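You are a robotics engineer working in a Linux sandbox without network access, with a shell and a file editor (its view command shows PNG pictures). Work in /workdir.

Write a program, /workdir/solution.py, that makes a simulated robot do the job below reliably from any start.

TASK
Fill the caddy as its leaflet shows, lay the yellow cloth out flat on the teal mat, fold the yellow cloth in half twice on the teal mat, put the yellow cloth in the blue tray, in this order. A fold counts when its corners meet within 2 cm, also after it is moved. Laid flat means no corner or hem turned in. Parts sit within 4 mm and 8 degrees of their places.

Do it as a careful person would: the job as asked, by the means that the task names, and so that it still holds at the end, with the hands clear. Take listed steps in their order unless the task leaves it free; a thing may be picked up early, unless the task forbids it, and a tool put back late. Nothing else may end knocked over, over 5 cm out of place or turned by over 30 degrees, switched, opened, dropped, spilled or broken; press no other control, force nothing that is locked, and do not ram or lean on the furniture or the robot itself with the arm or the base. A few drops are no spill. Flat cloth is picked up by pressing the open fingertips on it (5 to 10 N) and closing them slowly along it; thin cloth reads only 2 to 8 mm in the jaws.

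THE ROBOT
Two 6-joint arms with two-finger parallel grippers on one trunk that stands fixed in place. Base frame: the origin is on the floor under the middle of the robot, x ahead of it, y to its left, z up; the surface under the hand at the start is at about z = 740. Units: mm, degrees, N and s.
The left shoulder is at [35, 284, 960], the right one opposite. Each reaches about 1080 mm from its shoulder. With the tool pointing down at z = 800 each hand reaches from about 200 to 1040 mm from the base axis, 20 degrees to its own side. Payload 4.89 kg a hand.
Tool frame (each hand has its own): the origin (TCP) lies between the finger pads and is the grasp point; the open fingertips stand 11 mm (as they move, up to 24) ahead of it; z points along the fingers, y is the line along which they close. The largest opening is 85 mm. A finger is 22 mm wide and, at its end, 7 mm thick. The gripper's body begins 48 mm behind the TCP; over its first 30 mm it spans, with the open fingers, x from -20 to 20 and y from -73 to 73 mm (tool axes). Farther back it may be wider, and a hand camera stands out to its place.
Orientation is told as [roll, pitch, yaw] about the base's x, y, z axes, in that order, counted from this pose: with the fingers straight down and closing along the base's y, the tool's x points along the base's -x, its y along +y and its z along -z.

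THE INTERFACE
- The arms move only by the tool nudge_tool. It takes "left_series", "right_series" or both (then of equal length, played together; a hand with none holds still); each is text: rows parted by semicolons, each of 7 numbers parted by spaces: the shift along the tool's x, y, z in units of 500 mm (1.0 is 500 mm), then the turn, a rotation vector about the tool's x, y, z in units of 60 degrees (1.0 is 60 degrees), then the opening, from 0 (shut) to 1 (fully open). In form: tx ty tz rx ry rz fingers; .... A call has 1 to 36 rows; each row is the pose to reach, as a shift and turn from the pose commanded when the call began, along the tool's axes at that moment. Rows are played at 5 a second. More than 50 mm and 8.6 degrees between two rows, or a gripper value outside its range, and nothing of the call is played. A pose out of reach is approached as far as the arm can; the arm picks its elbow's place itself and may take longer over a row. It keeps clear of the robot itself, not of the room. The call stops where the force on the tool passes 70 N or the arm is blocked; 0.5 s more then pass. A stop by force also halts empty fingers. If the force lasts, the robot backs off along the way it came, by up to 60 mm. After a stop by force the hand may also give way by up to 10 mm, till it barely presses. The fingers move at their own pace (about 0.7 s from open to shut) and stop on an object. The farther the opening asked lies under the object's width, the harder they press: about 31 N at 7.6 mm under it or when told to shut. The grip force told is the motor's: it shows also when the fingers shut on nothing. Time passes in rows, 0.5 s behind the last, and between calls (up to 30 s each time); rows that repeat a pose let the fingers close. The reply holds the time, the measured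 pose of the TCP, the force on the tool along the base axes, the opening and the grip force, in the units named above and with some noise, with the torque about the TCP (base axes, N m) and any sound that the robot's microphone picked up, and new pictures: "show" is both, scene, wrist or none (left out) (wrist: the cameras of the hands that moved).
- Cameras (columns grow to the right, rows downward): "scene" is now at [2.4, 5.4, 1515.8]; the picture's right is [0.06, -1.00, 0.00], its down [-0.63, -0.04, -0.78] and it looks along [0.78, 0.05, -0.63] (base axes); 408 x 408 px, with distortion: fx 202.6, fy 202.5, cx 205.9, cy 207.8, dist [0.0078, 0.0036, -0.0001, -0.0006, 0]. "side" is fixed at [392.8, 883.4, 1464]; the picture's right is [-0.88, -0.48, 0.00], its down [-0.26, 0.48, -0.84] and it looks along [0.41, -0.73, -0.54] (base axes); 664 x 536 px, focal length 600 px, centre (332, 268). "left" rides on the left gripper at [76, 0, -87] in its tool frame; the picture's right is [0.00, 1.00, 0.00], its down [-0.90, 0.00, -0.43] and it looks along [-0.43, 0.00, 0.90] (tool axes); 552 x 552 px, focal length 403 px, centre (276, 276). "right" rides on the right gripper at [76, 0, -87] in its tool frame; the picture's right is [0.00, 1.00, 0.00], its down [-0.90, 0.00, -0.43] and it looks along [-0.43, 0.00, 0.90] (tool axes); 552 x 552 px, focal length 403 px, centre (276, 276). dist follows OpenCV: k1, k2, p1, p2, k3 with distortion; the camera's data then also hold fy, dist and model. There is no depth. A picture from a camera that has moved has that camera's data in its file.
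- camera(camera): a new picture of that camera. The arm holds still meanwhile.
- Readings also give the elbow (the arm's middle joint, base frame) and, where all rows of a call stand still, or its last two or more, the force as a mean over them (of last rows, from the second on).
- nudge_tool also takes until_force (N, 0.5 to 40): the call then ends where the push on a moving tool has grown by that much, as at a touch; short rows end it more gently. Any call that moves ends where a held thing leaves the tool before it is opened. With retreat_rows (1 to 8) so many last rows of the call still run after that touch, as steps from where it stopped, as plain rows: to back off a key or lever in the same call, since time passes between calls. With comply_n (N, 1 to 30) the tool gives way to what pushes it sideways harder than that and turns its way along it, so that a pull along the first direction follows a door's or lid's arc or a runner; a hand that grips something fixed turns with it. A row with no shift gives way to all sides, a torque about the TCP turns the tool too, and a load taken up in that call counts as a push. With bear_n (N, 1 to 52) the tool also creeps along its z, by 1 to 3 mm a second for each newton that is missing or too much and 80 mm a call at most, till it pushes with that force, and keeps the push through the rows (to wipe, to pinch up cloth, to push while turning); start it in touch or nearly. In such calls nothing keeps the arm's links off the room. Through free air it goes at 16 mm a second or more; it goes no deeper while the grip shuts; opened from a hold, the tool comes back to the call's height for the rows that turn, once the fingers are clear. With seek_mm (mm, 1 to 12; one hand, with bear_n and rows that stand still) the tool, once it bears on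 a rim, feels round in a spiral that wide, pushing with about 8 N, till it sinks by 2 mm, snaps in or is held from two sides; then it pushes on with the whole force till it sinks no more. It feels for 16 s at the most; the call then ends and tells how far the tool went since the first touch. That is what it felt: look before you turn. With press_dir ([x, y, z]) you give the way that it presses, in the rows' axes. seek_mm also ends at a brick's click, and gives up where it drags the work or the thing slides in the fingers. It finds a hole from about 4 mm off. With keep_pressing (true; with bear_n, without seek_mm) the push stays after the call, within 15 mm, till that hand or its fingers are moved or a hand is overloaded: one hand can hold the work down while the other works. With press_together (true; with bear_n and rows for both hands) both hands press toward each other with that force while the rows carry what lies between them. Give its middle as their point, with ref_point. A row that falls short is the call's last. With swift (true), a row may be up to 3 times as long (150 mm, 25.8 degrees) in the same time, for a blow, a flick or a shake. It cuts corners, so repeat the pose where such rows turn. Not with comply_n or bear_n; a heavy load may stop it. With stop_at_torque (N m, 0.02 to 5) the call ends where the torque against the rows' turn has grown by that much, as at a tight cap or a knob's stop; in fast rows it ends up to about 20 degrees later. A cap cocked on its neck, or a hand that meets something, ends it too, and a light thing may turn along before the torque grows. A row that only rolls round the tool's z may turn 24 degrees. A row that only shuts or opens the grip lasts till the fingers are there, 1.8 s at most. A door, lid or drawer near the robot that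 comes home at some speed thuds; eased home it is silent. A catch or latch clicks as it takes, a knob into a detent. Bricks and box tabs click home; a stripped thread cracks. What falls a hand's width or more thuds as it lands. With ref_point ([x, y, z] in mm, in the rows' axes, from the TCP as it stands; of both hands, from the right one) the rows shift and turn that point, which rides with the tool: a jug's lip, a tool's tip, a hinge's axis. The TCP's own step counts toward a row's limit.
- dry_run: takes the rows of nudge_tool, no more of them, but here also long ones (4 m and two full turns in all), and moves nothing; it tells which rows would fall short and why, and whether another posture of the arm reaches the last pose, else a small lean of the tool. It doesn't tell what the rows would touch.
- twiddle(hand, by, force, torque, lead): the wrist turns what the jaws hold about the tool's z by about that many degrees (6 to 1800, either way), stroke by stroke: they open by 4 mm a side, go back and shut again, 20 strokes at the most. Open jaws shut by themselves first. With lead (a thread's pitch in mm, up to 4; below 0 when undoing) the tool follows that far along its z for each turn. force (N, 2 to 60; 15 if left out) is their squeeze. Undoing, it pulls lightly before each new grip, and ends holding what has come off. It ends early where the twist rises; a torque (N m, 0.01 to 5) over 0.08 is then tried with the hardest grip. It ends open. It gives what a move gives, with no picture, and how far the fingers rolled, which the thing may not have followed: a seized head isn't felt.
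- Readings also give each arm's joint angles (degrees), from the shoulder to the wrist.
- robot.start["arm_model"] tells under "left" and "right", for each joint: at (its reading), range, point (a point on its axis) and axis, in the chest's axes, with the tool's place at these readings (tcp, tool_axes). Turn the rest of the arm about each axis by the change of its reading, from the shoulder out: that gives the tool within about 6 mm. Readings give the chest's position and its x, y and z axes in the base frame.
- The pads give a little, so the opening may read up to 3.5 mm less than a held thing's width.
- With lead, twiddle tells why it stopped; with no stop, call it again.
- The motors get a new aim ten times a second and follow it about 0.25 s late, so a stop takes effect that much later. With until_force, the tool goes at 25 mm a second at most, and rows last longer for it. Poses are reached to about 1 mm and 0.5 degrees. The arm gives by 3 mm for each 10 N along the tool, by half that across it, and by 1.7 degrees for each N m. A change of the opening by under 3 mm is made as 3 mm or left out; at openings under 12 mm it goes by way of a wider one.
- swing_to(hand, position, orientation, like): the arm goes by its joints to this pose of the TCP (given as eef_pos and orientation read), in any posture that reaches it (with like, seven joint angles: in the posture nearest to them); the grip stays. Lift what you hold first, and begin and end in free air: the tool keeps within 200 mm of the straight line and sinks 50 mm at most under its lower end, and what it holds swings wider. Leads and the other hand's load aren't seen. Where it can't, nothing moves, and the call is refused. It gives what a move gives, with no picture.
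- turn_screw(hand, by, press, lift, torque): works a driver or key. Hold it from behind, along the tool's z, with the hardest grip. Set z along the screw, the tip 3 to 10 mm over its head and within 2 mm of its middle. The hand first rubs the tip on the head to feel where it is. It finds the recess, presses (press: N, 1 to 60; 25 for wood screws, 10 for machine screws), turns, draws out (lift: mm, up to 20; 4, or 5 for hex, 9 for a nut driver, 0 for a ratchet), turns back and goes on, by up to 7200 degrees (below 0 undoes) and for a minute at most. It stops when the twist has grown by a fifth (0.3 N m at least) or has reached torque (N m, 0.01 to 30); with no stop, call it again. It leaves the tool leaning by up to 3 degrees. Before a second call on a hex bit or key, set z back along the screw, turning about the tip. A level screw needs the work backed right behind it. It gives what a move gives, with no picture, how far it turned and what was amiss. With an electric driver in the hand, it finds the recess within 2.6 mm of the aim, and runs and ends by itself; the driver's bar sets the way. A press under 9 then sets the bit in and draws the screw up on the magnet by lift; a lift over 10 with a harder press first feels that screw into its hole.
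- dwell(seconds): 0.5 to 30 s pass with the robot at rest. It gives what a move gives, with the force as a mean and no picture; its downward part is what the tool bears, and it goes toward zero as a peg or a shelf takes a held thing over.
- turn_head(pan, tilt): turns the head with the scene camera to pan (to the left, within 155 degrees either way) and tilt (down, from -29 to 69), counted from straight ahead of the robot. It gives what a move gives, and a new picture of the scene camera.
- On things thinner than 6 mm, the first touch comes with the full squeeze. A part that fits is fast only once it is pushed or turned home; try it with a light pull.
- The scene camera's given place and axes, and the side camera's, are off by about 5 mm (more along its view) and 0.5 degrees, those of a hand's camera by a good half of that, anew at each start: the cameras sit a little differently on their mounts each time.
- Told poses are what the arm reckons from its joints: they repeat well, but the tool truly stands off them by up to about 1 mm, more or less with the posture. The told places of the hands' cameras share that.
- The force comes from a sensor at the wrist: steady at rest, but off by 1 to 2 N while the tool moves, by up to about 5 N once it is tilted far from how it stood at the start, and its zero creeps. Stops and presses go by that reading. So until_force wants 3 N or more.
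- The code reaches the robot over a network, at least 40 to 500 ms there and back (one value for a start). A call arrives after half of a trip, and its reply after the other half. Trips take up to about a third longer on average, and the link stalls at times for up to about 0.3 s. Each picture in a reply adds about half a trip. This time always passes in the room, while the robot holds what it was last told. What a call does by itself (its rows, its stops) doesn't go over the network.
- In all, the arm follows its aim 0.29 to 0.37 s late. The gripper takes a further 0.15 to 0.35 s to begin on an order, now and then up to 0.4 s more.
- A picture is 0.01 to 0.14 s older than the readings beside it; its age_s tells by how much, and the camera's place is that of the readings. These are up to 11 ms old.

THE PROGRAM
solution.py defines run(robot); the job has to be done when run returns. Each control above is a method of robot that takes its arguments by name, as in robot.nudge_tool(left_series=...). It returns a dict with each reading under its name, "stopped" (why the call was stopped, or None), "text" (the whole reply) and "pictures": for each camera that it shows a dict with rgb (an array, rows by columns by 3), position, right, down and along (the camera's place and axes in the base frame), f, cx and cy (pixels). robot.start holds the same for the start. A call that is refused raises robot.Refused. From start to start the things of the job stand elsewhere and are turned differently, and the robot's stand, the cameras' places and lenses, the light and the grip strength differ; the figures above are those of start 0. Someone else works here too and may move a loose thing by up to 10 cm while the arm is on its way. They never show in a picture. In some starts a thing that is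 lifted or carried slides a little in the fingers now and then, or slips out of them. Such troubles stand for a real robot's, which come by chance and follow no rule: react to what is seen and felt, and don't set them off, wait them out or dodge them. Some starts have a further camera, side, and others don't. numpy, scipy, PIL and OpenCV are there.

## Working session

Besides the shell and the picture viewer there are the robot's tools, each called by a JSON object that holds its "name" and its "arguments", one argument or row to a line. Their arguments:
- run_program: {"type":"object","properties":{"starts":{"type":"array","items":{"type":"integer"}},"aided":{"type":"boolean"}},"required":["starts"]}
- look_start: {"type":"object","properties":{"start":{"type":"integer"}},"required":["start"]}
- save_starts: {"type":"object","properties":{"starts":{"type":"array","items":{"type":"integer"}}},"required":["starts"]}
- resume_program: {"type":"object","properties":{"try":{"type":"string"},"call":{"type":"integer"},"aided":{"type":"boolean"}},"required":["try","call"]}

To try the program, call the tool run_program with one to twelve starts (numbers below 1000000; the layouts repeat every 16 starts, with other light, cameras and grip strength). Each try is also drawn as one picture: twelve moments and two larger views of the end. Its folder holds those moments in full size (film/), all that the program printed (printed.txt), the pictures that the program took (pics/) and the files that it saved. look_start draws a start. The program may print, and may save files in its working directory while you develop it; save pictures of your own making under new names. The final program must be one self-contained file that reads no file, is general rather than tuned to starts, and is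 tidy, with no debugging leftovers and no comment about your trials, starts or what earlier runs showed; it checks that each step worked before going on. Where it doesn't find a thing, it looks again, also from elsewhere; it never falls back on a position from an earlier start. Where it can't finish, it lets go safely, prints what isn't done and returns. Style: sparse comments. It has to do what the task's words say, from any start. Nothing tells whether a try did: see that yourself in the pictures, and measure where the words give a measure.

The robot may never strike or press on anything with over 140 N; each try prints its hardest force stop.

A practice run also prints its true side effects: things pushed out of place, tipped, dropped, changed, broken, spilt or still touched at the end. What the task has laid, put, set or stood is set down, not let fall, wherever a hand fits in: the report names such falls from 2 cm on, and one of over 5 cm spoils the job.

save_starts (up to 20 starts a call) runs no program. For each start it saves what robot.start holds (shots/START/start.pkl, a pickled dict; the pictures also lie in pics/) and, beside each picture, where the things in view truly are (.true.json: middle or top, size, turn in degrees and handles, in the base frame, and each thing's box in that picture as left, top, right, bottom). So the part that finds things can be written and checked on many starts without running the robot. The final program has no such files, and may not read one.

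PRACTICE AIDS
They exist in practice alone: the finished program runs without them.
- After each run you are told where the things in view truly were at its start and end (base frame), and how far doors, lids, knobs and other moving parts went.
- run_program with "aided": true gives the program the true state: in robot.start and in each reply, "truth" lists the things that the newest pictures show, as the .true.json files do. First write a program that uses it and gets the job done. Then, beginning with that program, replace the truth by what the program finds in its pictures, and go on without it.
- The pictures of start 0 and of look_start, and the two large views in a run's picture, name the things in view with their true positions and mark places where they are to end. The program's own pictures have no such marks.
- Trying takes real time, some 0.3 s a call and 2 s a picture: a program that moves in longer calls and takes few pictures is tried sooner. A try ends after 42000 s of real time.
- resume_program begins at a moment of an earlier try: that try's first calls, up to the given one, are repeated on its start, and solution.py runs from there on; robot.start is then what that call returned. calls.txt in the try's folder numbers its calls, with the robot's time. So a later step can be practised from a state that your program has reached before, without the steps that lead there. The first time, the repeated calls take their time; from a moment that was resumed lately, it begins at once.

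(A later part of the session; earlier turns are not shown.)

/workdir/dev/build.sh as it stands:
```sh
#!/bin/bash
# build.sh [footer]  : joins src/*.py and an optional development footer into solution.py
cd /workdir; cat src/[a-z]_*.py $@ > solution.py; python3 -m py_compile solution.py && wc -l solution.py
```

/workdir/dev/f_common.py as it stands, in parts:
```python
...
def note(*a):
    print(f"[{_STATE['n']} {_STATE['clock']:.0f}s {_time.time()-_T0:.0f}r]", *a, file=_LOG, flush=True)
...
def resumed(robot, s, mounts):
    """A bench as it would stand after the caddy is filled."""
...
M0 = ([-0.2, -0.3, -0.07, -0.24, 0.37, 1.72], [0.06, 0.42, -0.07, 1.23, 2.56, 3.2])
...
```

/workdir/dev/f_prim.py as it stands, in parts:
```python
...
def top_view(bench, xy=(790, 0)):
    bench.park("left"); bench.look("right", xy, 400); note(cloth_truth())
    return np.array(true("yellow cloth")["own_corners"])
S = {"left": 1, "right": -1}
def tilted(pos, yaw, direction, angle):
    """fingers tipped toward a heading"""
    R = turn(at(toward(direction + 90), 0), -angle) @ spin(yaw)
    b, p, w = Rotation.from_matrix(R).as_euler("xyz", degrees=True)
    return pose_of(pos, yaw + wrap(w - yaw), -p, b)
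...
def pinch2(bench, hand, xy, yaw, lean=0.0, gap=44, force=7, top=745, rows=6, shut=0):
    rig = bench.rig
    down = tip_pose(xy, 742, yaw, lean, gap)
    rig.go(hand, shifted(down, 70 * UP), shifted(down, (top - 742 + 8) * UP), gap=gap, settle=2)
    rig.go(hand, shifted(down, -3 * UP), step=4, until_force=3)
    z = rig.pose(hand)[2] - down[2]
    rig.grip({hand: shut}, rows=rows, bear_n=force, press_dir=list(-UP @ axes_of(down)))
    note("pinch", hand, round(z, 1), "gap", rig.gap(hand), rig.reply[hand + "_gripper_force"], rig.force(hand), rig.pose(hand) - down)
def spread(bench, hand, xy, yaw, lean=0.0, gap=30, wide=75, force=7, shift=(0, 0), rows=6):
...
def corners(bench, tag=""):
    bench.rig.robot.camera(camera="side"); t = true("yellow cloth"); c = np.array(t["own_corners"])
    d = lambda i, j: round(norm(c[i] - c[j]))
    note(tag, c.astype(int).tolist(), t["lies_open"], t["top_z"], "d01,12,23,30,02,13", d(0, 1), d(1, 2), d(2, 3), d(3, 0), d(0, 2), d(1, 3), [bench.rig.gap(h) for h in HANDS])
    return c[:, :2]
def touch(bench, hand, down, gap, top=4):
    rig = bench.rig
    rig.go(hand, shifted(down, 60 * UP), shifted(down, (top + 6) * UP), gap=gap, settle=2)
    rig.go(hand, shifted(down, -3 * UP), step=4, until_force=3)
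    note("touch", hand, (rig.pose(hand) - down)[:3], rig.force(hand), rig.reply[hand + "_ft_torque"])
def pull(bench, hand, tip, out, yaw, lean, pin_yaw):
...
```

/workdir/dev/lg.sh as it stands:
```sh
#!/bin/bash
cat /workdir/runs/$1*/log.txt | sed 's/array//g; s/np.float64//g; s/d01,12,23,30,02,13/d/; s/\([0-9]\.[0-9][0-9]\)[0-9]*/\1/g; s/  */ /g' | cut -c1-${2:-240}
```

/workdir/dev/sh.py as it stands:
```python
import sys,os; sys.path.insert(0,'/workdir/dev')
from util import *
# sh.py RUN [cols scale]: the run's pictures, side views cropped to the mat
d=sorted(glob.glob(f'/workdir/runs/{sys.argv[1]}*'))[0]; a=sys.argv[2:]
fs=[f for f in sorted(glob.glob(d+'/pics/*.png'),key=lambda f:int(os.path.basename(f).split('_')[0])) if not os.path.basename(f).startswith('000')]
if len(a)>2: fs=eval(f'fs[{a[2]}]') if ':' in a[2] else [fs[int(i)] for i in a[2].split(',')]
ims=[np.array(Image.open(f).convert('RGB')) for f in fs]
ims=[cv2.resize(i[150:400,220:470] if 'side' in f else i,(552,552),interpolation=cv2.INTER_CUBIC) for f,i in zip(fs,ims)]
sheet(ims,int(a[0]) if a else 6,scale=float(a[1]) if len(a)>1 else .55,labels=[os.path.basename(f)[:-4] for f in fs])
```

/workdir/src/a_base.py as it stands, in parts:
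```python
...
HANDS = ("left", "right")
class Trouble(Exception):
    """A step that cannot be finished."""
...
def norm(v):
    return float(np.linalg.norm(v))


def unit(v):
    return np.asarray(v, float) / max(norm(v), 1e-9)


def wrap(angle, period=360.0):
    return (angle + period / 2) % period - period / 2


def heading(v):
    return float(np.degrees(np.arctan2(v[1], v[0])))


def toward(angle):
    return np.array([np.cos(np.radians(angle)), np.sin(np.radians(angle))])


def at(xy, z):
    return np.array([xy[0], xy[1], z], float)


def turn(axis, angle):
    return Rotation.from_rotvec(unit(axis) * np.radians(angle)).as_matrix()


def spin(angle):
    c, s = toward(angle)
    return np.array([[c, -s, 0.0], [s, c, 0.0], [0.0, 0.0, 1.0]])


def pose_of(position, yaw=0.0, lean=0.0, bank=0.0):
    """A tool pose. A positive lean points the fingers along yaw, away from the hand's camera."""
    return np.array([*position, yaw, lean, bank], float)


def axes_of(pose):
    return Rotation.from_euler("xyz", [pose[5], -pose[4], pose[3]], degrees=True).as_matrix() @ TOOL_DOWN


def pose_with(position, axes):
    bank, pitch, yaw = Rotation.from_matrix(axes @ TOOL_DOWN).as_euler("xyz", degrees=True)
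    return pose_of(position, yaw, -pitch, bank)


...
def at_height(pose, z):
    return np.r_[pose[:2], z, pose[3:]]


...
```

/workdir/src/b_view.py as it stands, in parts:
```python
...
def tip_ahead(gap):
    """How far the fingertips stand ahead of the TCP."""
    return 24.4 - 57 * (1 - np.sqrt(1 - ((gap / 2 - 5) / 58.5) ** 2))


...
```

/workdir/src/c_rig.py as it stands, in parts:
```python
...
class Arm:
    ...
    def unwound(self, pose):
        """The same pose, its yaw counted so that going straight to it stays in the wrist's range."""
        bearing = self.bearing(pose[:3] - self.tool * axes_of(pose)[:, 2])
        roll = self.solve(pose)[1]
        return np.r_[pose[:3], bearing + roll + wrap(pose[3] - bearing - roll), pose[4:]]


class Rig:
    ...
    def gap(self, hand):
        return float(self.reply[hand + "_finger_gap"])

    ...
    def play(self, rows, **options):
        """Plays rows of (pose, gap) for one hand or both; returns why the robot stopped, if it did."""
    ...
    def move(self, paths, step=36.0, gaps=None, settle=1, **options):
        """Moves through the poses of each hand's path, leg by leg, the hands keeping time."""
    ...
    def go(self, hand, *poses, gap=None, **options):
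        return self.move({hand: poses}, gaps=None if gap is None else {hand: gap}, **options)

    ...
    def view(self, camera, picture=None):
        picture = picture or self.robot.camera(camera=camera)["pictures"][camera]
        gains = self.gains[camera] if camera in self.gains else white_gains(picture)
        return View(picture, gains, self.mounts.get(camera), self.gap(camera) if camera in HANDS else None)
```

View /workdir/out/m.png

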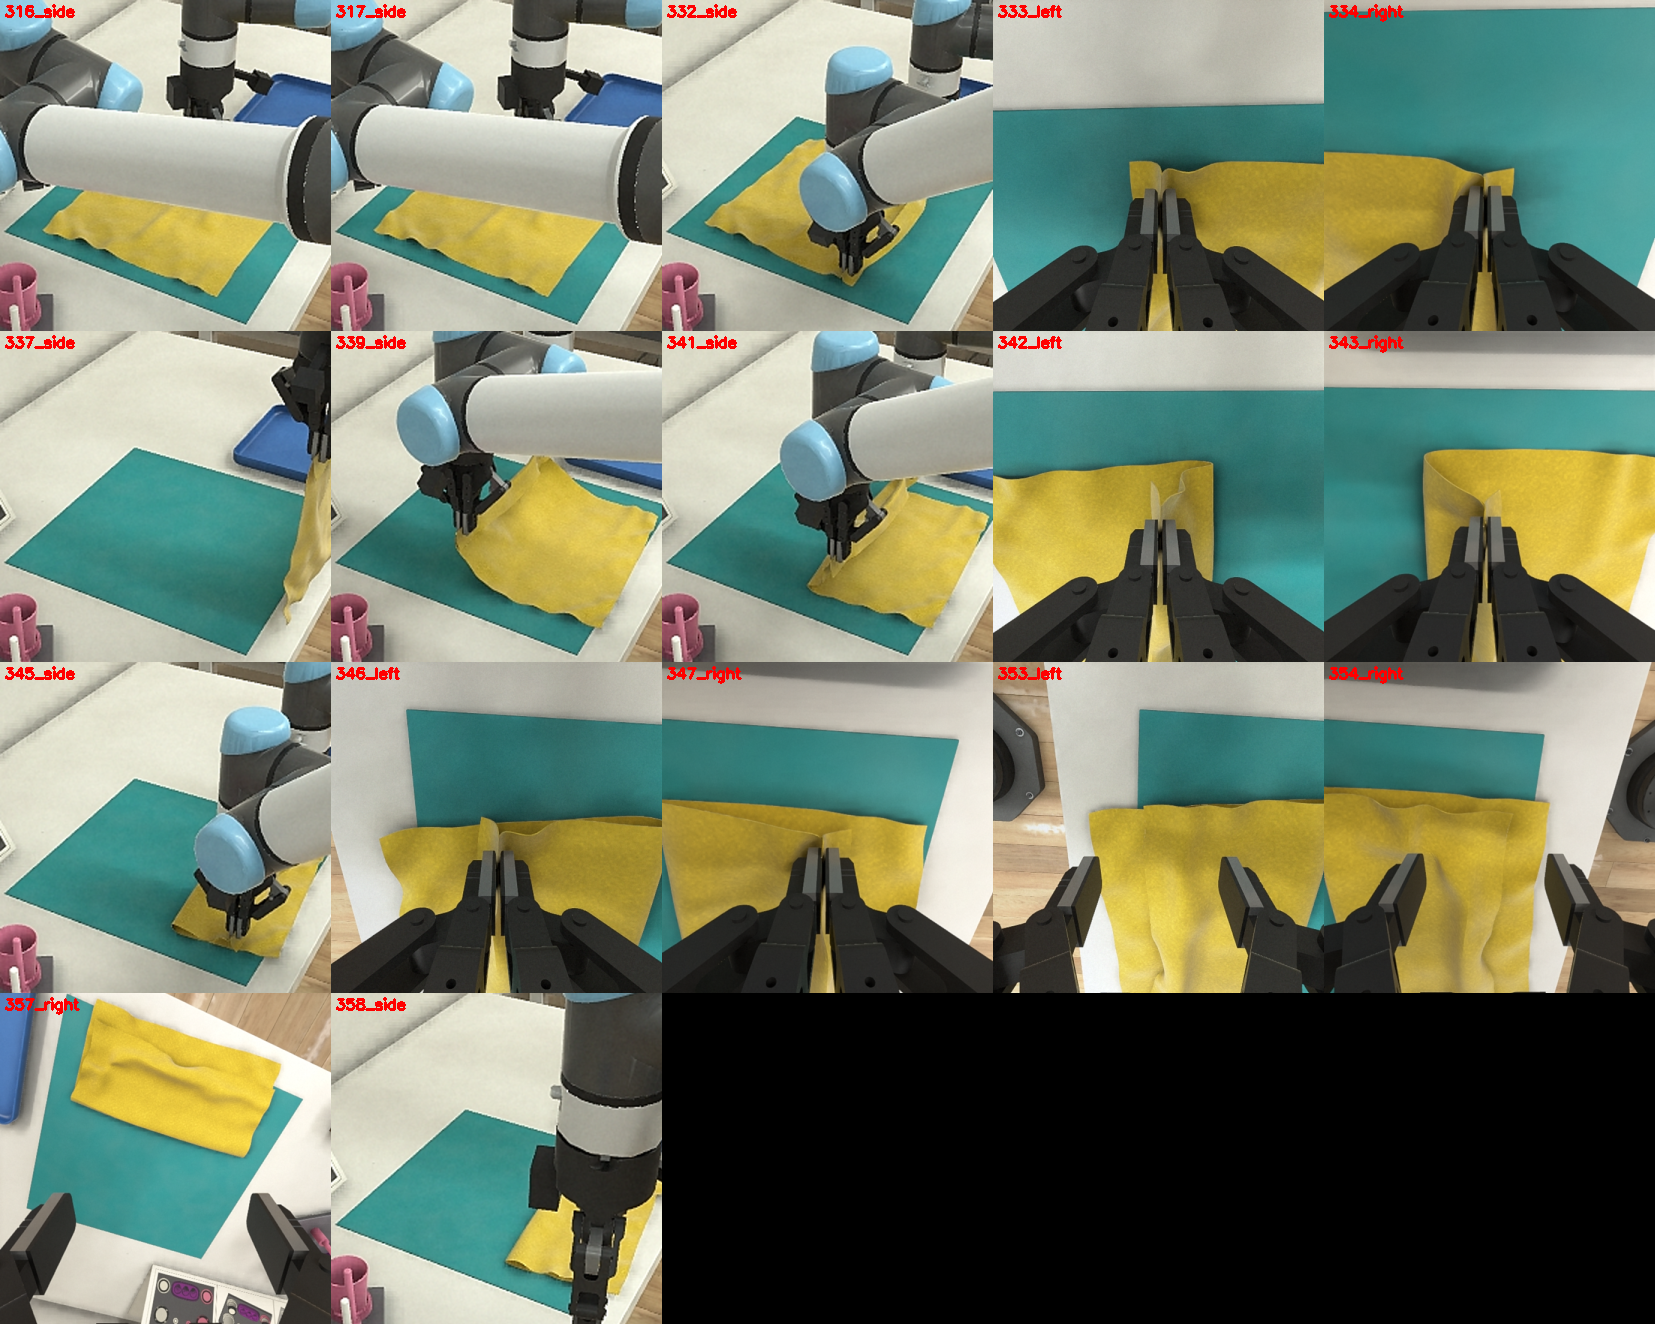

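```bash
cd /workdir && for r in 023 024 026 027; do echo == $r; dev/lg.sh $r 200 | grep -E "level|pressed|pinched|swept|up |down " | head -14; done; sed -n 1,60p src/e_caddy.py
```

```text
== 023
[6 650s 18r] pressed [((0.53), ([-1.6, 0.3, 9. ]), [0.09, 0.14, -0.01]), ((1.53), ([-2.5, -1.4, 7.1]), [0.09, -0.14, 0.02])]
[7 654s 35r] pinched [(([ 0.57, -0.54, 3.83]), ([-1.9, 0.7, 8.4]), 2.0), (([1.13, 0.14, 4.63]), ([ 0.6, -0.4, 7.9]), 2.0)]
[8 654s 36r] pinched [[708, 169, 743], [944, 163, 743], [946, -120, 744], [691, -121, 749]] 0.82 769.0 d 236 283 255 291 374 380 [2.0, 2.0]
[10 658s 55r] up [[839, 152, 800], [869, 138, 771], [872, -136, 763], [848, -138, 759]] 0.15 913.0 d 44 274 24 293 292 277 [2.0, 2.0]
[12 663s 78r] down [[762, 161, 745], [814, 143, 743], [816, -140, 743], [815, -129, 743]] 0.47 773.0 d 55 283 11 295 306 272 [2.0, 2.0]
[21 681s 107r] pressed [((1.83), ([-2.5, -1. , 8.2]), [0.01, -0.07, 0.02])]
[22 686s 123r] pinched [(([1.05, 0.6 , 5.33]), ([ 0.2, -0.5, 9.2]), 9.2)]
[27 692s 142r] pinched [[767, 144, 745], [815, 128, 743], [815, -119, 743], [815, -109, 743]] 0.45 776.0 d 51 247 10 258 267 237 [85.3, 9.2]
[29 697s 155r] up [[718, 90, 746], [779, 123, 780], [777, 113, 767], [792, 5, 743]] 0.2 922.0 d 77 17 112 113 67 124 [85.3, 9.2]
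[32 702s 175r] down [[701, 65, 743], [805, 21, 747], [797, 27, 743], [770, -58, 742]] 0.25 778.0 d 113 11 89 141 103 87 [85.3, 2.0]
== 024
[5 650s 13r] level left 0 12.5 -0.18 -0.59 [ 764.4 -135. -0.2 -0.2]
[6 651s 18r] level left 1 9.3 -0.11 -0.49 [ 764.5 -135. -0.1 -0.2]
[7 652s 22r] level left 2 8.5 0.05 0.23 [ 764.6 -135. -0.3 -0.5]
== 026
[5 648s 12r] level left 0 10.5 -0.20 -0.75 [764.5 -91.3 0.2 0.1]
[6 650s 16r] level left 1 8.0 -0.11 -0.56 [764.6 -91.3 0.1 0. ]
[7 651s 19r] level left 2 8.2 0.09 0.48 [764.6 -91.3 0.1 -0.1]
[8 653s 22r] level left 3 7.9 -0.12 -0.61 [764.6 -91.3 0.1 0. ]
[13 664s 57r] level right 0 9.5 0.03 0.13 [765.7 88.7 -0.3 0. ]
[16 670s 82r] pinched [[722, 163, 743], [972, 147, 743], [950, -132, 743], [716, -122, 743]] 0.84 764.0 d 251 280 234 285 373 371 [2.4, 2.0]
[20 677s 111r] up [[584, 146, 992], [600, 131, 758], [594, -149, 775], [583, -138, 990]] 0.13 1020.0 d 235 281 216 284 366 356 [2.4, 2.0]
[34 697s 206r] unpinched [(([-22.4, -1.4, -7.5]), ([1.9, 0.3, 6.8]), 63.2, [0.07, -0.25, 0.0]), (([-23.5, -0.8, -6.7]), ([1.6, 0.3, 6.5]), 62.9, [-0.05, -0.2, 0.02])] None
== 027
[5 720s 247r] swept {'left': (0.34), 'right': (1.14)} [(([2.2, 0.8, 7.2]), 83.3, ([ 0. , -0.27, 0.01])), (([ 1.9, -0.9, 7.2]), 83.6, ([ 0.1 , -0.3 , 0.01]))] None
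[9 722s 252r] swept [[631, 136, 748], [600, 130, 743], [622, -153, 742], [634, -145, 748]] 0.52 762.0 d 32 284 16 281 289 277 [81.9, 82.3]
[13 734s 277r] swept {'right': (1.04)} [(([ 2. , -0.6, 8.3]), 83.6, ([ 0.09, -0.27, -0.03]))] None
[17 739s 284r] swept [[597, 129, 743], [576, 128, 744], [593, -157, 742], [595, -145, 746]] 0.5 757.0 d 21 286 13 274 286 274 [84.7, 85.3]
[20 746s 295r] level right 0 8.9 -0.24 -1.41 [767.3 1.4 -0. -0.2]
[21 747s 301r] level right 1 8.8 -0.03 -0.22 [767.3 1.4 -0. -0.7]
[24 753s 329r] pinched [[597, 129, 743], [575, 127, 745], [599, -155, 741], [625, -149, 750]] 0.48 766.0 d 22 283 28 279 284 281 [84.7, 1.7]
[27 759s 353r] up [[680, -128, 773], [726, -70, 749], [735, -149, 825], [715, -147, 1001]] 0.17 1027.0 d 78 110 177 231 79 264 [84.7, 1.7]
[44 784s 459r] swept {'right': (0.44)} [(([-0.8, 4. , 8.5]), 84.0, ([ 0.16, 0.04, -0.01]))] None

# ---------------------------------------------------------------- filling the caddy

class Part:
    """A part of the set: how it looks, how it is held and where it belongs in the caddy."""

    # width in the jaws, squeeze, height of the hold, how far ahead of the TCP the hold lies, height, radius
    SIZES = {"mould": (46.0, 5.0, 11.5, 17.0, 16.0, 25.0), "pot": (41.5, 5.0, 32.0, 7.0, 41.0, 21.0),
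             "cup": (55.0, 7.0, 52.0, 7.0, 62.0, 28.0), "rod": (9.0, 7.0, 92.0, 10.0, 110.0, 5.0)}

    def __init__(self, kind, colour):
        self.kind, self.colour, self.name = kind, colour, f"{colour} {kind}"
        self.width, self.squeeze, self.hold, self.ahead, self.height, self.radius = self.SIZES[kind]
        self.opening, self.lift = self.width + 19, 58 if kind == "rod" else 26
        self.where, self.seated = None, False
        if kind == "mould":
            self.shape, self.seat, self.rim = MOULD, at(MOULD_SEAT, CADDY_FLOOR), 6.0
            self.columns = np.array([(x, 0, self.height, self.radius) for x in (-28, 0, 28)])
            self.foot = oblong(102, 47, 0, 24)
        else:
            x, y, _, _, top = RINGS[kind]
            self.shape = None if kind == "rod" else {"pot": pot_shape, "cup": cup_shape}[kind](colour)
            self.seat, self.rim = np.array([SIDES[colour] * x, y, CADDY_FLOOR]), min(top - CADDY_FLOOR, 30)
            self.columns = np.array([(0, 0, self.height, self.radius)])
            self.foot = circle(self.radius, 0, 14)

    def grasp(self, where, yaw, lean):
        axes = axes_of(pose_of((0, 0, 0), yaw, lean))
        hold = self.hold + (11 * abs(np.sin(np.radians(lean))) if self.kind == "mould" else 0)
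        return pose_of(where[:3] + hold * UP - self.ahead * axes[:, 2], yaw, lean)


def backed(pose, by):
    return shifted(pose, -by * axes_of(pose)[:, 2])


class Hold:
    """How a part sits in a hand."""

    def __init__(self, rig, hand, part, where):
        self.rig, self.hand, self.part, self.lean = rig, hand, part, rig.pose(hand)[4]
        self.take(where)
        self.foot[1] = 0.0

    def take(self, where):
        pose = self.rig.pose(self.hand)
        self.foot = (where[:3] - pose[:3]) @ axes_of(pose)
        self.axes = axes_of(pose).T @ tilt_of(where) @ spin(where[3])

    def where(self):
        pose = self.rig.pose(self.hand)
        axes = axes_of(pose) @ self.axes
        tilt = np.degrees(np.cross(UP, axes[:, 2]))
        return np.r_[pose[:3] + axes_of(pose) @ self.foot, heading(axes[:, 0]), tilt[:2]]

    def pose_for(self, goal, yaw):
        """The tool pose that stands the part upright at the goal."""
        axes = spin(goal[3] if self.part.kind == "mould" else yaw) @ self.axes.T
        return pose_with(goal[:3] - axes @ self.foot, axes)
```

```bash
cd /workdir && cat > src/g_pinch.py <<'E'

# ---------------------------------------------------------------- pinching cloth

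class Pinch:
    """A pinch on lying cloth. The inner finger stays at its place; the outer one stands toward out and does the moving."""

    def __init__(self, place, out, yaw, z, gap=44.0, lean=0.0):
        self.place, self.out, self.yaw, self.z, self.gap, self.lean = np.array(place[:2], float), out, yaw, z, gap, lean
        self.bank = 0.0

    def pose(self, gap, above=0.0):
        """The tool pose with the fingertips, opened by gap, this far above the cloth."""
        axes = turn(at(toward(self.out + 90), 0), self.bank) @ axes_of(pose_of((0, 0, 0), self.yaw, self.lean))
        tips = at(self.place + toward(self.out) * gap / 2, self.z + above + 11 * abs(np.sin(np.radians(self.lean))))
        pose = pose_with(tips - tip_ahead(gap) * axes[:, 2], axes)
        pose[3] = self.yaw + wrap(pose[3] - self.yaw)
        return pose


class Fingers:
    """Takes up cloth that lies flat, and puts it down flat."""

    GIVE = 0.3

    def __init__(self, rig):
        self.rig = rig
        self.zero = {}

    def wrench(self, hand):
        return np.r_[self.rig.force(hand), self.rig.reply[hand + "_ft_torque"]]

    def load(self, hand, pinch, gap):
        """The push on the fingertips, and its torque toward the outer finger."""
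        force, torque = np.split(self.wrench(hand) - self.zero[hand], 2)
        torque = torque - np.cross(axes_of(self.rig.pose(hand))[:, 2] * tip_ahead(gap) / 1000, force)
        return force[2], torque @ at(toward(pinch.out - 90), 0)

    def shift(self, paths, rest=0, **options):
        """Plays rows as steps from each hand's first pose, so that a hand under load keeps its push."""
        rows = {}
        for hand, path in paths.items():
            here, first = self.rig.pose(hand), path[0][0]
            own = [(pose_with(here[:3] + p[:3] - first[:3], axes_of(p) @ axes_of(first).T @ axes_of(here)), g) for p, g in path[1:]]
            rows[hand] = [(self.rig.arms[hand].unwound(p), g) for p, g in own + own[-1:] * rest]
        return self.rig.play(rows, **options)

    def touch(self, pinches, gaps, clear=9.0):
        """Brings the fingertips down till they touch, and notes that height in each pinch."""
        rig = self.rig
        rig.move({h: [p.pose(gaps[h], clear)] for h, p in pinches.items()}, step=14, gaps=gaps, settle=3)
        for hand in pinches:
            self.zero[hand] = self.wrench(hand)
        for hand, pinch in pinches.items():
            rig.go(hand, pinch.pose(gaps[hand], -6), step=4, until_force=3)
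            pinch.z += (rig.pose(hand) - pinch.pose(gaps[hand]))[2]

    def press(self, pinches, gaps, force, level=True):
        """Presses with this force, and banks each hand till both its fingers bear."""
        for _ in range(7):
            paths = {}
            for hand, pinch in pinches.items():
                push, torque = self.load(hand, pinch, gaps[hand])
                uneven = level and push > 0.5 * force and abs(torque) > 0.3 * push * gaps[hand] / 2000
                note("press", hand, round(push, 1), round(torque, 3), round(pinch.bank, 2), round(pinch.z, 1))
                if uneven or abs(push - force) > 0.22 * force:
                    before = pinch.pose(gaps[hand])
                    pinch.bank -= uneven * np.clip(torque, -0.3, 0.3)
                    paths[hand] = [(before, gaps[hand]), (pinch.pose(gaps[hand], self.GIVE * (push - force)), gaps[hand])]
            if not paths:
                return
            self.shift(paths, rest=2)

    def slide(self, pinches, start, end, pace=4.4):
        """Moves the outer fingers along the cloth, from one opening to another."""
        count = int(max(abs(end[h] - start[h]) for h in pinches) / pace) + 1
        paths = {}
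        for hand, pinch in pinches.items():
            gaps = np.linspace(start[hand], end[hand], count + 1)
            paths[hand] = [(pinch.pose(a), b) for a, b in zip(np.r_[gaps[0], gaps], np.r_[gaps, gaps[-1]])]
        return self.shift(paths, rest=2)

    def take(self, pinches, force=9.0):
        """Pinches the cloth up; returns the hands that hold it."""
        rig, gaps = self.rig, {h: p.gap for h, p in pinches.items()}
        self.touch(pinches, gaps)
        self.press(pinches, gaps, force)
        self.slide(pinches, gaps, dict.fromkeys(pinches, 0.0))
        note("closed", [(rig.gap(h), rig.reply[h + "_gripper_force"], self.load(h, p, 0)[0]) for h, p in pinches.items()])
        self.shift({h: [(p.pose(0, z), 0) for z in (0, 1, 2, 3, 3.5)] for h, p in pinches.items()}, rest=2)
        note("taken", [(rig.gap(h), rig.reply[h + "_gripper_force"], self.load(h, p, 0)[0]) for h, p in pinches.items()])
        return [hand for hand in pinches if self.holds(hand)]

    def holds(self, hand):
        return self.rig.gap(hand) > 1.1

    def put(self, pinches, force=11.0):
        """Sets the shut fingers down and opens them along the cloth, which draws the pinch flat again."""
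        shut, half = dict.fromkeys(pinches, 0.0), dict.fromkeys(pinches, 22.0)
        self.touch(pinches, shut)
        self.press(pinches, shut, force, level=False)
        self.slide(pinches, shut, half)
        self.press(pinches, half, force)
        self.slide(pinches, half, {h: p.gap for h, p in pinches.items()})
        note("put", [(self.rig.gap(h), self.load(h, p, p.gap)) for h, p in pinches.items()])
        self.rig.move({h: [p.pose(p.gap, 60)] for h, p in pinches.items()}, step=15, settle=2)
E
cat > dev/f_x.py <<'E'
def ok(stop):
    if stop: raise Trouble(stop)
def hem_pinches(c, out, z, flap=20, gap=44, side=24):
    """c: left and right corner"""
    along = unit(c[0] - c[1]); n = toward(heading(along) + 90); n = n if n @ toward(out) > 0 else -n; out = heading(n)
    return {h: Pinch(p - n * (gap + flap) - s * side * along, out, wrap(heading(along) - 90 - 90 * s), z, gap) for h, p, s in zip(HANDS, c, (1, -1))}
def run(robot):
  try:
    bench = resumed(robot, 0, M0); rig = bench.rig; F = Fingers(rig)
    c = corners(bench)
    P = hem_pinches(c[[0, 3]], 180, 743)
    rig.move({h: [at_height(rig.pose(h), 860), p.pose(p.gap, 80)] for h, p in P.items()}, gaps={h: 44 for h in P})
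    note(F.take(P)); corners(bench, "pinched"); rig.view("left"); rig.view("right")
    half = norm(P["left"].place - P["right"].place) / 2
    W = lambda x, z, d=0, a=0: {h: tilted((x, S[h] * (half - d), z), -90 * S[h], 0, a) for h in HANDS}
    ok(path(rig, [W(760, 850), W(860, 970, 0, 10), W(945, 1035, 0, 22)], step=25, settle=4)); corners(bench, "up")
    ok(path(rig, [W(900, 985, 0, 15), W(760, 840), W(735, 785)], step=20, settle=1)); corners(bench, "laid")
    for h, p in P.items(): p.place = np.array([722, S[h] * half]); p.out = 180; p.yaw = -90 * S[h]; p.z = 743
    F.put(P); rig.view("left"); rig.view("right"); corners(bench, "put")
    top_view(bench, (800, 0)); corners(bench, "flat")
  except Exception:
        note(_tb.format_exc()); print(_tb.format_exc()[-100:])
E
dev/build.sh dev/f_common.py dev/f_prim.py dev/f_x.py
```

```text
1452 solution.py
```

{"name": "resume_program", "arguments": {
  "try": "021_start0",
  "call": 261,
  "aided": true
}}

```text
start 0: the program ran to its end; ended at 713 s after 44 calls; force stops 0; side effects: none; picture: runs/028_start0/film.png
truly, at the start (base frame, mm): pouring caddy middle [871.0, 415.0, 762.0], turned 125.0 degrees; three-well mould middle [823.0, -18.0, 750.0], turned 68.0 degrees; pink silicone cup middle [654.0, -118.0, 773.0], turned -98.0 degrees; pink mica pot middle [838.0, 134.0, 762.0], turned 105.0 degrees; pink stirring rod middle [633.0, 283.0, 800.0], turned 4.0 degrees; white silicone cup middle [962.0, 85.0, 773.0], turned 92.0 degrees; white mica pot middle [765.0, 91.0, 762.0], turned -23.0 degrees; white stirring rod middle [629.0, 339.0, 800.0], turned 4.0 degrees; yellow cloth middle [979.0, -329.0, 760.0], its own corners [[910.0, -360.0, 743.0], [994.0, -433.0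, 750.0], [1000.0, -312.0, 784.0], [946.0, -191.0, 741.0]], 27% lying open; teal mat top [820.0, 0.0, 742.0], turned -90.0 degrees; pour tray top [730.0, -335.0, 744.0], turned -90.0 degrees; rod block middle [631.0, 311.0, 757.0], turned -86.0 degrees; blue tray middle [730.0, -335.0, 751.0], turned -90.0 degrees
truly, at the end (base frame, mm): pouring caddy middle [872.0, 413.0, 762.0], turned 125.0 degrees; three-well mould middle [909.0, 440.0, 760.0], turned 125.0 degrees; pink silicone cup middle [882.0, 325.0, 783.0], turned -74.0 degrees; pink mica pot middle [959.0, 369.0, 772.0], turned 103.0 degrees; pink stirring rod middle [844.0, 365.0, 807.0], turned 56.0 degrees; white silicone cup middle [792.0, 454.0, 783.0], turned 78.0 degrees; white mica pot middle [862.0, 511.0, 772.0], turned -18.0 degrees; white stirring rod middle [818.0, 404.0, 807.0], turned 18.0 degrees; yellow cloth middle [797.0, 1.0, 746.0], its own corners [[659.0, 134.0, 743.0], [926.0, 146.0, 743.0], [929.0, -137.0, 743.0], [717.0, -115.0, 742.0]], 81% lying open; teal mat top [820.0, 0.0, 742.0], turned -90.0 degrees; rod block middle [631.0, 311.0, 757.0], turned -86.0 degrees; blue tray middle [730.0, -335.0, 751.0], turned -90.0 degrees
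```

```bash
cd /workdir && dev/lg.sh 028 200; python3 dev/sh.py 028 5 0.55
```

```text
[1 0s 2r] [[683, 164, 743], [962, 162, 743], [962, -116, 743], [676, -127, 749]] 0.94 753.0 d 279 278 286 291 395 407 [56.4, 56.1]
[5 649s 17r] press left 0.3 0.05 0.0 743.0
[5 649s 17r] press right 0.4 0.00 0.0 744.0
[6 650s 24r] press left 3.8 0.06 0.0 743.0
[6 650s 24r] press right 4.9 -0.08 0.0 744.0
[7 652s 30r] press left 8.1 0.15 0.0 743.0
[7 652s 30r] press right 7.1 -0.07 0.09 744.0
[8 653s 35r] press left 7.6 0.13 -0.16 743.0
[8 653s 35r] press right 7.1 -0.06 0.17 744.0
[9 655s 41r] press left 10.1 0.18 -0.29 743.0
[9 655s 41r] press right 8.8 0.04 0.23 744.0
[10 656s 47r] press left 8.0 -0.08 -0.48 743.0
[10 656s 47r] press right 9.2 0.05 0.23 744.0
[11 658s 52r] press left 8.1 -0.07 -0.4 743.0
[11 658s 52r] press right 9.5 0.01 0.23 744.0
[13 663s 75r] closed [(2.0, 30.7, (10.2)), (2.4, 5.1, (9.6))]
[14 665s 87r] taken [(2.0, 30.7, (4.4)), (2.4, 4.1, (4.2))]
[14 665s 87r] ['left', 'right']
[15 665s 89r] pinched [[727, 163, 743], [961, 162, 743], [957, -119, 743], [714, -125, 750]] 0.82 767.0 d 234 281 243 288 364 379 [2.0, 2.4]
[19 671s 119r] up [[957, 146, 984], [970, 144, 781], [960, -136, 779], [943, -140, 982]] 0.14 1024.0 d 203 280 204 286 349 349 [2.0, 2.4]
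[21 676s 144r] laid [[719, 141, 743], [932, 143, 743], [928, -139, 743], [716, -125, 743]] 0.7 777.0 d 213 282 212 266 349 344 [2.0, 2.4]
[24 681s 173r] press left 0.0 -0.05 -0.32 743.6
[24 681s 173r] press right 1.6 -0.04 0.23 744.7
[25 682s 183r] press left 5.6 -0.10 -0.32 743.6
[25 682s 183r] press right 5.8 -0.06 0.23 744.7
[26 684s 192r] press left 7.6 -0.09 -0.32 743.6
[26 684s 192r] press right 8.4 -0.07 0.23 744.7
[27 685s 202r] press left 9.6 -0.07 -0.32 743.6
[27 685s 202r] press right 9.5 -0.05 0.23 744.7
[28 689s 219r] press left 9.3 -0.12 -0.32 743.6
[28 689s 219r] press right 9.9 -0.18 0.23 744.7
[29 690s 225r] press left 11.1 -0.18 -0.2 743.6
[29 690s 225r] press right 9.8 -0.14 0.42 744.7
[30 692s 230r] press left 11.2 -0.08 -0.02 743.6
[30 692s 230r] press right 11.7 -0.18 0.56 744.7
[31 693s 234r] press left 10.8 -0.16 0.06 743.6
[31 693s 234r] press right 10.0 -0.17 0.75 744.7
[32 695s 239r] press left 10.7 -0.11 0.23 743.6
[32 695s 239r] press right 11.9 -0.30 0.92 744.7
[33 696s 245r] press left 11.1 -0.07 0.35 743.6
[33 696s 245r] press right 9.5 -0.16 1.22 744.7
[34 698s 251r] press left 11.0 -0.05 0.42 743.6
[34 698s 251r] press right 12.0 -0.21 1.38 744.7
[36 702s 274r] put [(45.2, ((8.29), (-0.08))), (45.2, ((8.4), (-0.29)))]
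[40 705s 282r] put [[659, 134, 743], [926, 146, 743], [929, -137, 743], [717, -115, 742]] 0.81 770.0 d 267 283 213 256 383 334 [44.5, 44.5]
[43 713s 288r] ([[659, 134, 743], [926, 146, 743], [929, -137, 743], [717, -115, 742]], 0.81, 770.0, {})
[44 713s 289r] flat [[659, 134, 743], [926, 146, 743], [929, -137, 743], [717, -115, 742]] 0.81 770.0 d 267 283 213 256 383 334 [85.3, 84.7]
```

View /workdir/out/m.png

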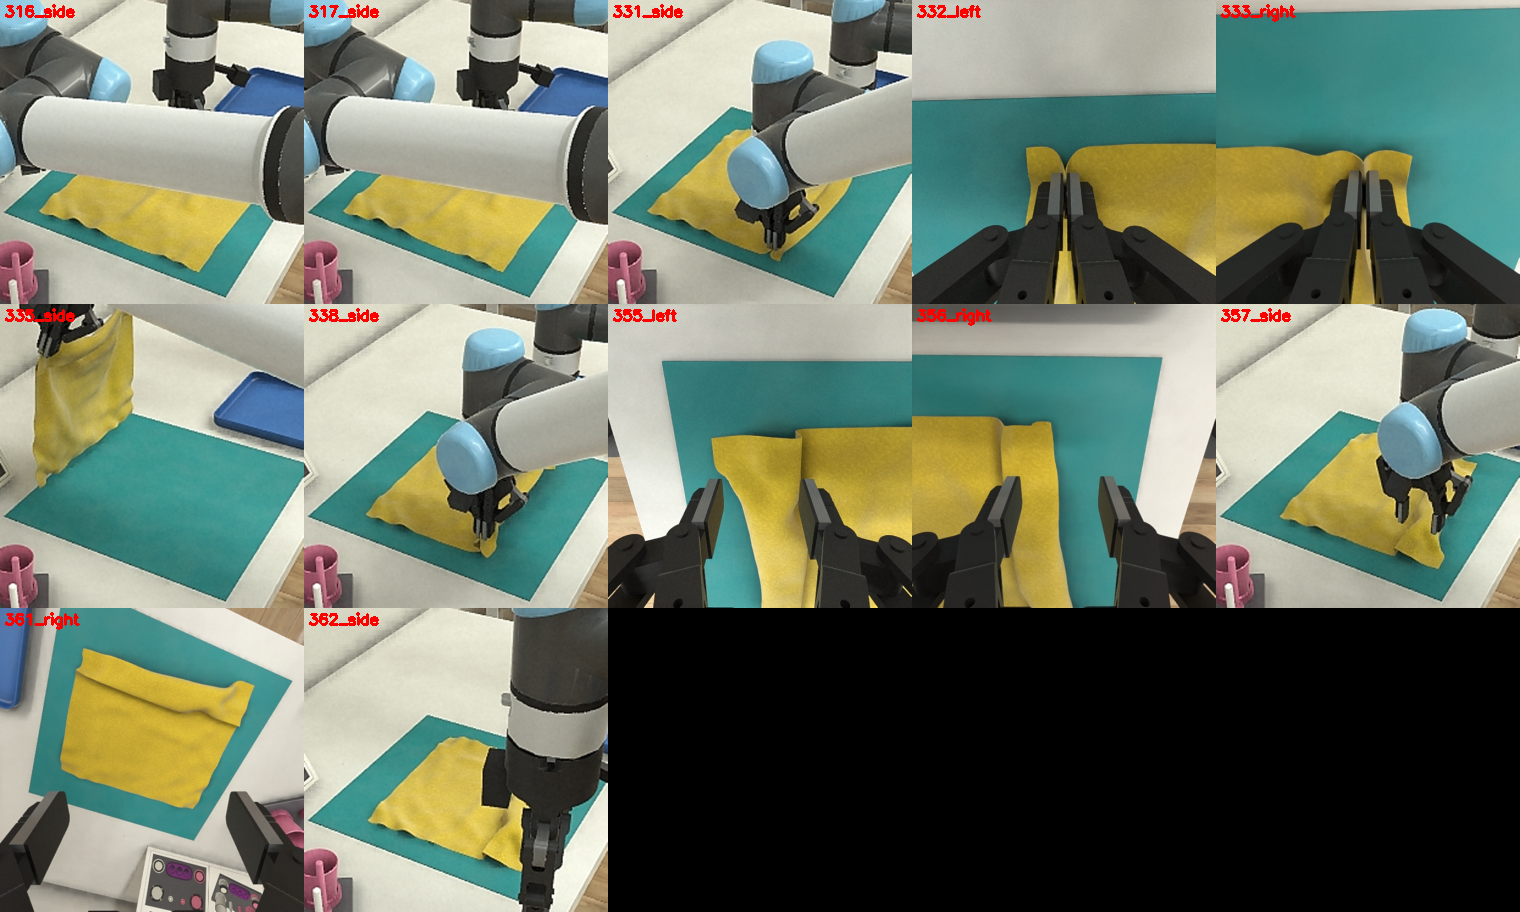

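```bash
cd /workdir && python3 - <<'E'
s=open('src/g_pinch.py').read()
s=s.replace("""                    paths[hand] = [(before, gaps[hand]), (pinch.pose(gaps[hand], self.GIVE * (push - force)), gaps[hand])]""",
"""                    deeper = self.GIVE * (force - push) + 1.3 * (push < 2)
                    paths[hand] = [(before, gaps[hand]), (pinch.pose(gaps[hand], -deeper), gaps[hand])]""")
s=s.replace("for _ in range(7):","for _ in range(5):")
open('src/g_pinch.py','w').write(s)
E
cat > dev/f_y.py <<'E'
def ok(stop):
    if stop: raise Trouble(stop)
def hem_pinches(c, out, z, flap=11, gap=44, side=24):
    """c: left and right corner"""
    along = unit(c[0] - c[1]); n = toward(heading(along) + 90); n = n if n @ toward(out) > 0 else -n; out = heading(n)
    return {h: Pinch(p - n * (gap + flap) - s * side * along, out, wrap(heading(along) - 90 - 90 * s), z, gap) for h, p, s in zip(HANDS, c, (1, -1))}
def sweep_to(bench, P, ways, step=20, settle=1):
    """ways: (along out, height, tilt)"""
    def pose(p, s, h, a=0):
        q = Pinch(p.place + s * toward(p.out), p.out, p.yaw, p.z, p.gap, p.lean); q.bank = a or p.bank
        return q.pose(0, h)
    ok(bench.rig.move({h: [pose(p, *w) for w in ways] for h, p in P.items()}, step=step, settle=settle))
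def aim(P, centre, out):
    m = np.mean([p.place for p in P.values()], 0); d = wrap(out - list(P.values())[0].out)
    for p in P.values():
        p.place = np.array(centre) + spin(d)[:2, :2] @ (p.place - m); p.out += d; p.yaw += d
def grab(bench, F, P):
    rig = bench.rig
    rig.move({h: [at_height(rig.pose(h), max(860, rig.pose(h)[2])), p.pose(p.gap, 80)] for h, p in P.items()}, gaps={h: p.gap for h, p in P.items()})
    got = F.take(P); corners(bench, "pinched")
    if len(got) < len(P): raise Trouble("empty")
def relay(bench, F, c):
    rig = bench.rig; P = hem_pinches(c[[0, 3]], 180, 743); grab(bench, F, P); aim(P, (725, 0), 180)
    sweep_to(bench, P, [(-30, 90), (-130, 200, 10), (-225, 275, 22)], 25, 4)
    sweep_to(bench, P, [(-185, 220, 15), (-85, 95), (-20, 24), (0, 9)]); corners(bench, "laid")
    F.put(P); rig.view("left"); rig.view("right")
    top_view(bench, (800, 0)); return corners(bench, "flat")
def drape1(bench, F, c, flap=11, gap=44):
    rig = bench.rig; P = hem_pinches(c[[0, 3]], 180, 743, flap, gap); grab(bench, F, P); d = gap + flap; L = 285 - d
    aim(P, (690, 0), 180)
    sweep_to(bench, P, [(-60, 110), (-80, L + 35), (38, L + 38)], 25, 3); corners(bench, "hang")
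    sweep_to(bench, P, [(-62, L - 20), (-202, L - 153), (-167, L - 147), (-137, 53), (-d - 22, 35)], settle=2); c = corners(bench, "back"); rig.view("left"); rig.view("right")
    Q = hem_pinches(c[[1, 2]], 180, 743, flap, gap); aim(P, np.mean([q.place for q in Q.values()], 0), Q["left"].out)
    sweep_to(bench, P, [(-8, 16), (0, 9)], 10); corners(bench, "placed")
    F.put(P); rig.view("left"); rig.view("right")
    top_view(bench, (780, 0)); return corners(bench, "fold 1")
E
cat > dev/f_x.py <<'E'
def run(robot):
  try:
    bench = resumed(robot, 0, M0); rig = bench.rig; F = Fingers(rig)
    c = relay(bench, F, corners(bench))
    c = drape1(bench, F, c)
  except Exception:
        note(_tb.format_exc()); print(_tb.format_exc()[-100:])
E
dev/build.sh dev/f_common.py dev/f_prim.py dev/f_y.py dev/f_x.py
```

```text
1474 solution.py
```

{"name": "resume_program", "arguments": {
  "try": "021_start0",
  "call": 261,
  "aided": true
}}

```text
start 0: the program ran to its end; ended at 780 s after 76 calls; force stops 0; side effects: none; picture: runs/029_start0/film.png
truly, at the start (base frame, mm): pouring caddy middle [871.0, 415.0, 762.0], turned 125.0 degrees; three-well mould middle [823.0, -18.0, 750.0], turned 68.0 degrees; pink silicone cup middle [654.0, -118.0, 773.0], turned -98.0 degrees; pink mica pot middle [838.0, 134.0, 762.0], turned 105.0 degrees; pink stirring rod middle [633.0, 283.0, 800.0], turned 4.0 degrees; white silicone cup middle [962.0, 85.0, 773.0], turned 92.0 degrees; white mica pot middle [765.0, 91.0, 762.0], turned -23.0 degrees; white stirring rod middle [629.0, 339.0, 800.0], turned 4.0 degrees; yellow cloth middle [979.0, -329.0, 760.0], its own corners [[910.0, -360.0, 743.0], [994.0, -433.0, 750.0], [1000.0, -312.0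, 784.0], [946.0, -191.0, 741.0]], 27% lying open; teal mat top [820.0, 0.0, 742.0], turned -90.0 degrees; pour tray top [730.0, -335.0, 744.0], turned -90.0 degrees; rod block middle [631.0, 311.0, 757.0], turned -86.0 degrees; blue tray middle [730.0, -335.0, 751.0], turned -90.0 degrees
truly, at the end (base frame, mm): pouring caddy middle [872.0, 413.0, 762.0], turned 125.0 degrees; three-well mould middle [909.0, 440.0, 760.0], turned 125.0 degrees; pink silicone cup middle [882.0, 325.0, 783.0], turned -74.0 degrees; pink mica pot middle [959.0, 369.0, 772.0], turned 103.0 degrees; pink stirring rod middle [844.0, 365.0, 807.0], turned 56.0 degrees; white silicone cup middle [792.0, 454.0, 783.0], turned 78.0 degrees; white mica pot middle [862.0, 511.0, 772.0], turned -18.0 degrees; white stirring rod middle [818.0, 404.0, 807.0], turned 18.0 degrees; yellow cloth middle [746.0, 7.0, 745.0], its own corners [[685.0, 151.0, 747.0], [652.0, 141.0, 750.0], [671.0, -131.0, 745.0], [693.0, -134.0, 752.0]], 54% lying open; teal mat top [820.0, 0.0, 742.0], turned -90.0 degrees; pour tray top [730.0, -335.0, 744.0], turned -90.0 degrees; rod block middle [631.0, 311.0, 757.0], turned -86.0 degrees; blue tray middle [730.0, -335.0, 751.0], turned -90.0 degrees
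```

```bash
cd /workdir && dev/lg.sh 029 200 | grep -v press; python3 dev/sh.py 029 5 0.55 3:
```

```text
[1 0s 2r] [[683, 164, 743], [962, 162, 743], [962, -116, 743], [676, -127, 749]] 0.94 753.0 d 279 278 286 291 395 407 [56.4, 56.1]
[9 658s 53r] closed [(2.7, 3.3, (8.5)), (6.1, 12.9, (10.4))]
[10 660s 68r] taken [(2.0, 30.0, (2.4)), (2.0, 30.8, (3.6))]
[11 660s 70r] pinched [[723, 163, 743], [966, 160, 743], [963, -120, 743], [716, -128, 743]] 0.84 760.0 d 243 280 247 291 371 381 [2.0, 2.0]
[14 670s 123r] laid [[731, 146, 743], [945, 142, 743], [930, -139, 743], [710, -146, 746]] 0.75 770.0 d 214 281 220 293 348 372 [2.0, 2.0]
[28 695s 257r] put [(42.5, ((9.5), (-0.27))), (44.5, ((9.79), (-0.13)))]
[34 705s 271r] ([[680, 148, 743], [945, 141, 743], [930, -139, 743], [675, -145, 746]], 0.88, 767.0, {})
[35 705s 272r] flat [[680, 148, 743], [945, 141, 743], [930, -139, 743], [675, -145, 746]] 0.88 767.0 d 265 280 255 293 381 393 [85.3, 84.7]
[45 728s 354r] closed [(8.5, 20.4, (7.19)), (2.4, 4.6, (8.4))]
[46 730s 373r] taken [(2.0, 30.5, (2.3)), (2.4, 4.3, (2.9))]
[47 730s 375r] pinched [[719, 149, 743], [945, 141, 743], [930, -139, 743], [714, -146, 743]] 0.76 770.0 d 226 280 216 295 357 368 [2.0, 2.4]
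[49 736s 408r] hang [[641, 148, 999], [648, 143, 763], [651, -137, 763], [636, -144, 1003]] 0.08 1025.0 d 236 280 241 292 370 374 [2.0, 2.4]
[51 742s 445r] back [[758, 147, 766], [682, 144, 743], [684, -136, 745], [749, -143, 771]] 0.54 793.0 d 79 280 70 290 293 296 [2.0, 2.4]
[55 745s 464r] placed [[725, 152, 743], [671, 143, 747], [681, -132, 747], [725, -138, 745]] 0.51 772.0 d 55 275 44 290 287 286 [2.0, 2.4]
[69 770s 596r] put [(45.2, ((9.7), (-0.12))), (42.2, ((9.39), (-0.14)))]
[75 780s 608r] ([[685, 151, 747], [652, 141, 750], [671, -131, 745], [693, -134, 752]], 0.54, 762.0, {})
[76 780s 609r] fold 1 [[685, 151, 747], [652, 141, 750], [671, -131, 745], [693, -134, 752]] 0.54 762.0 d 35 273 23 285 282 278 [85.3, 85.3]
```

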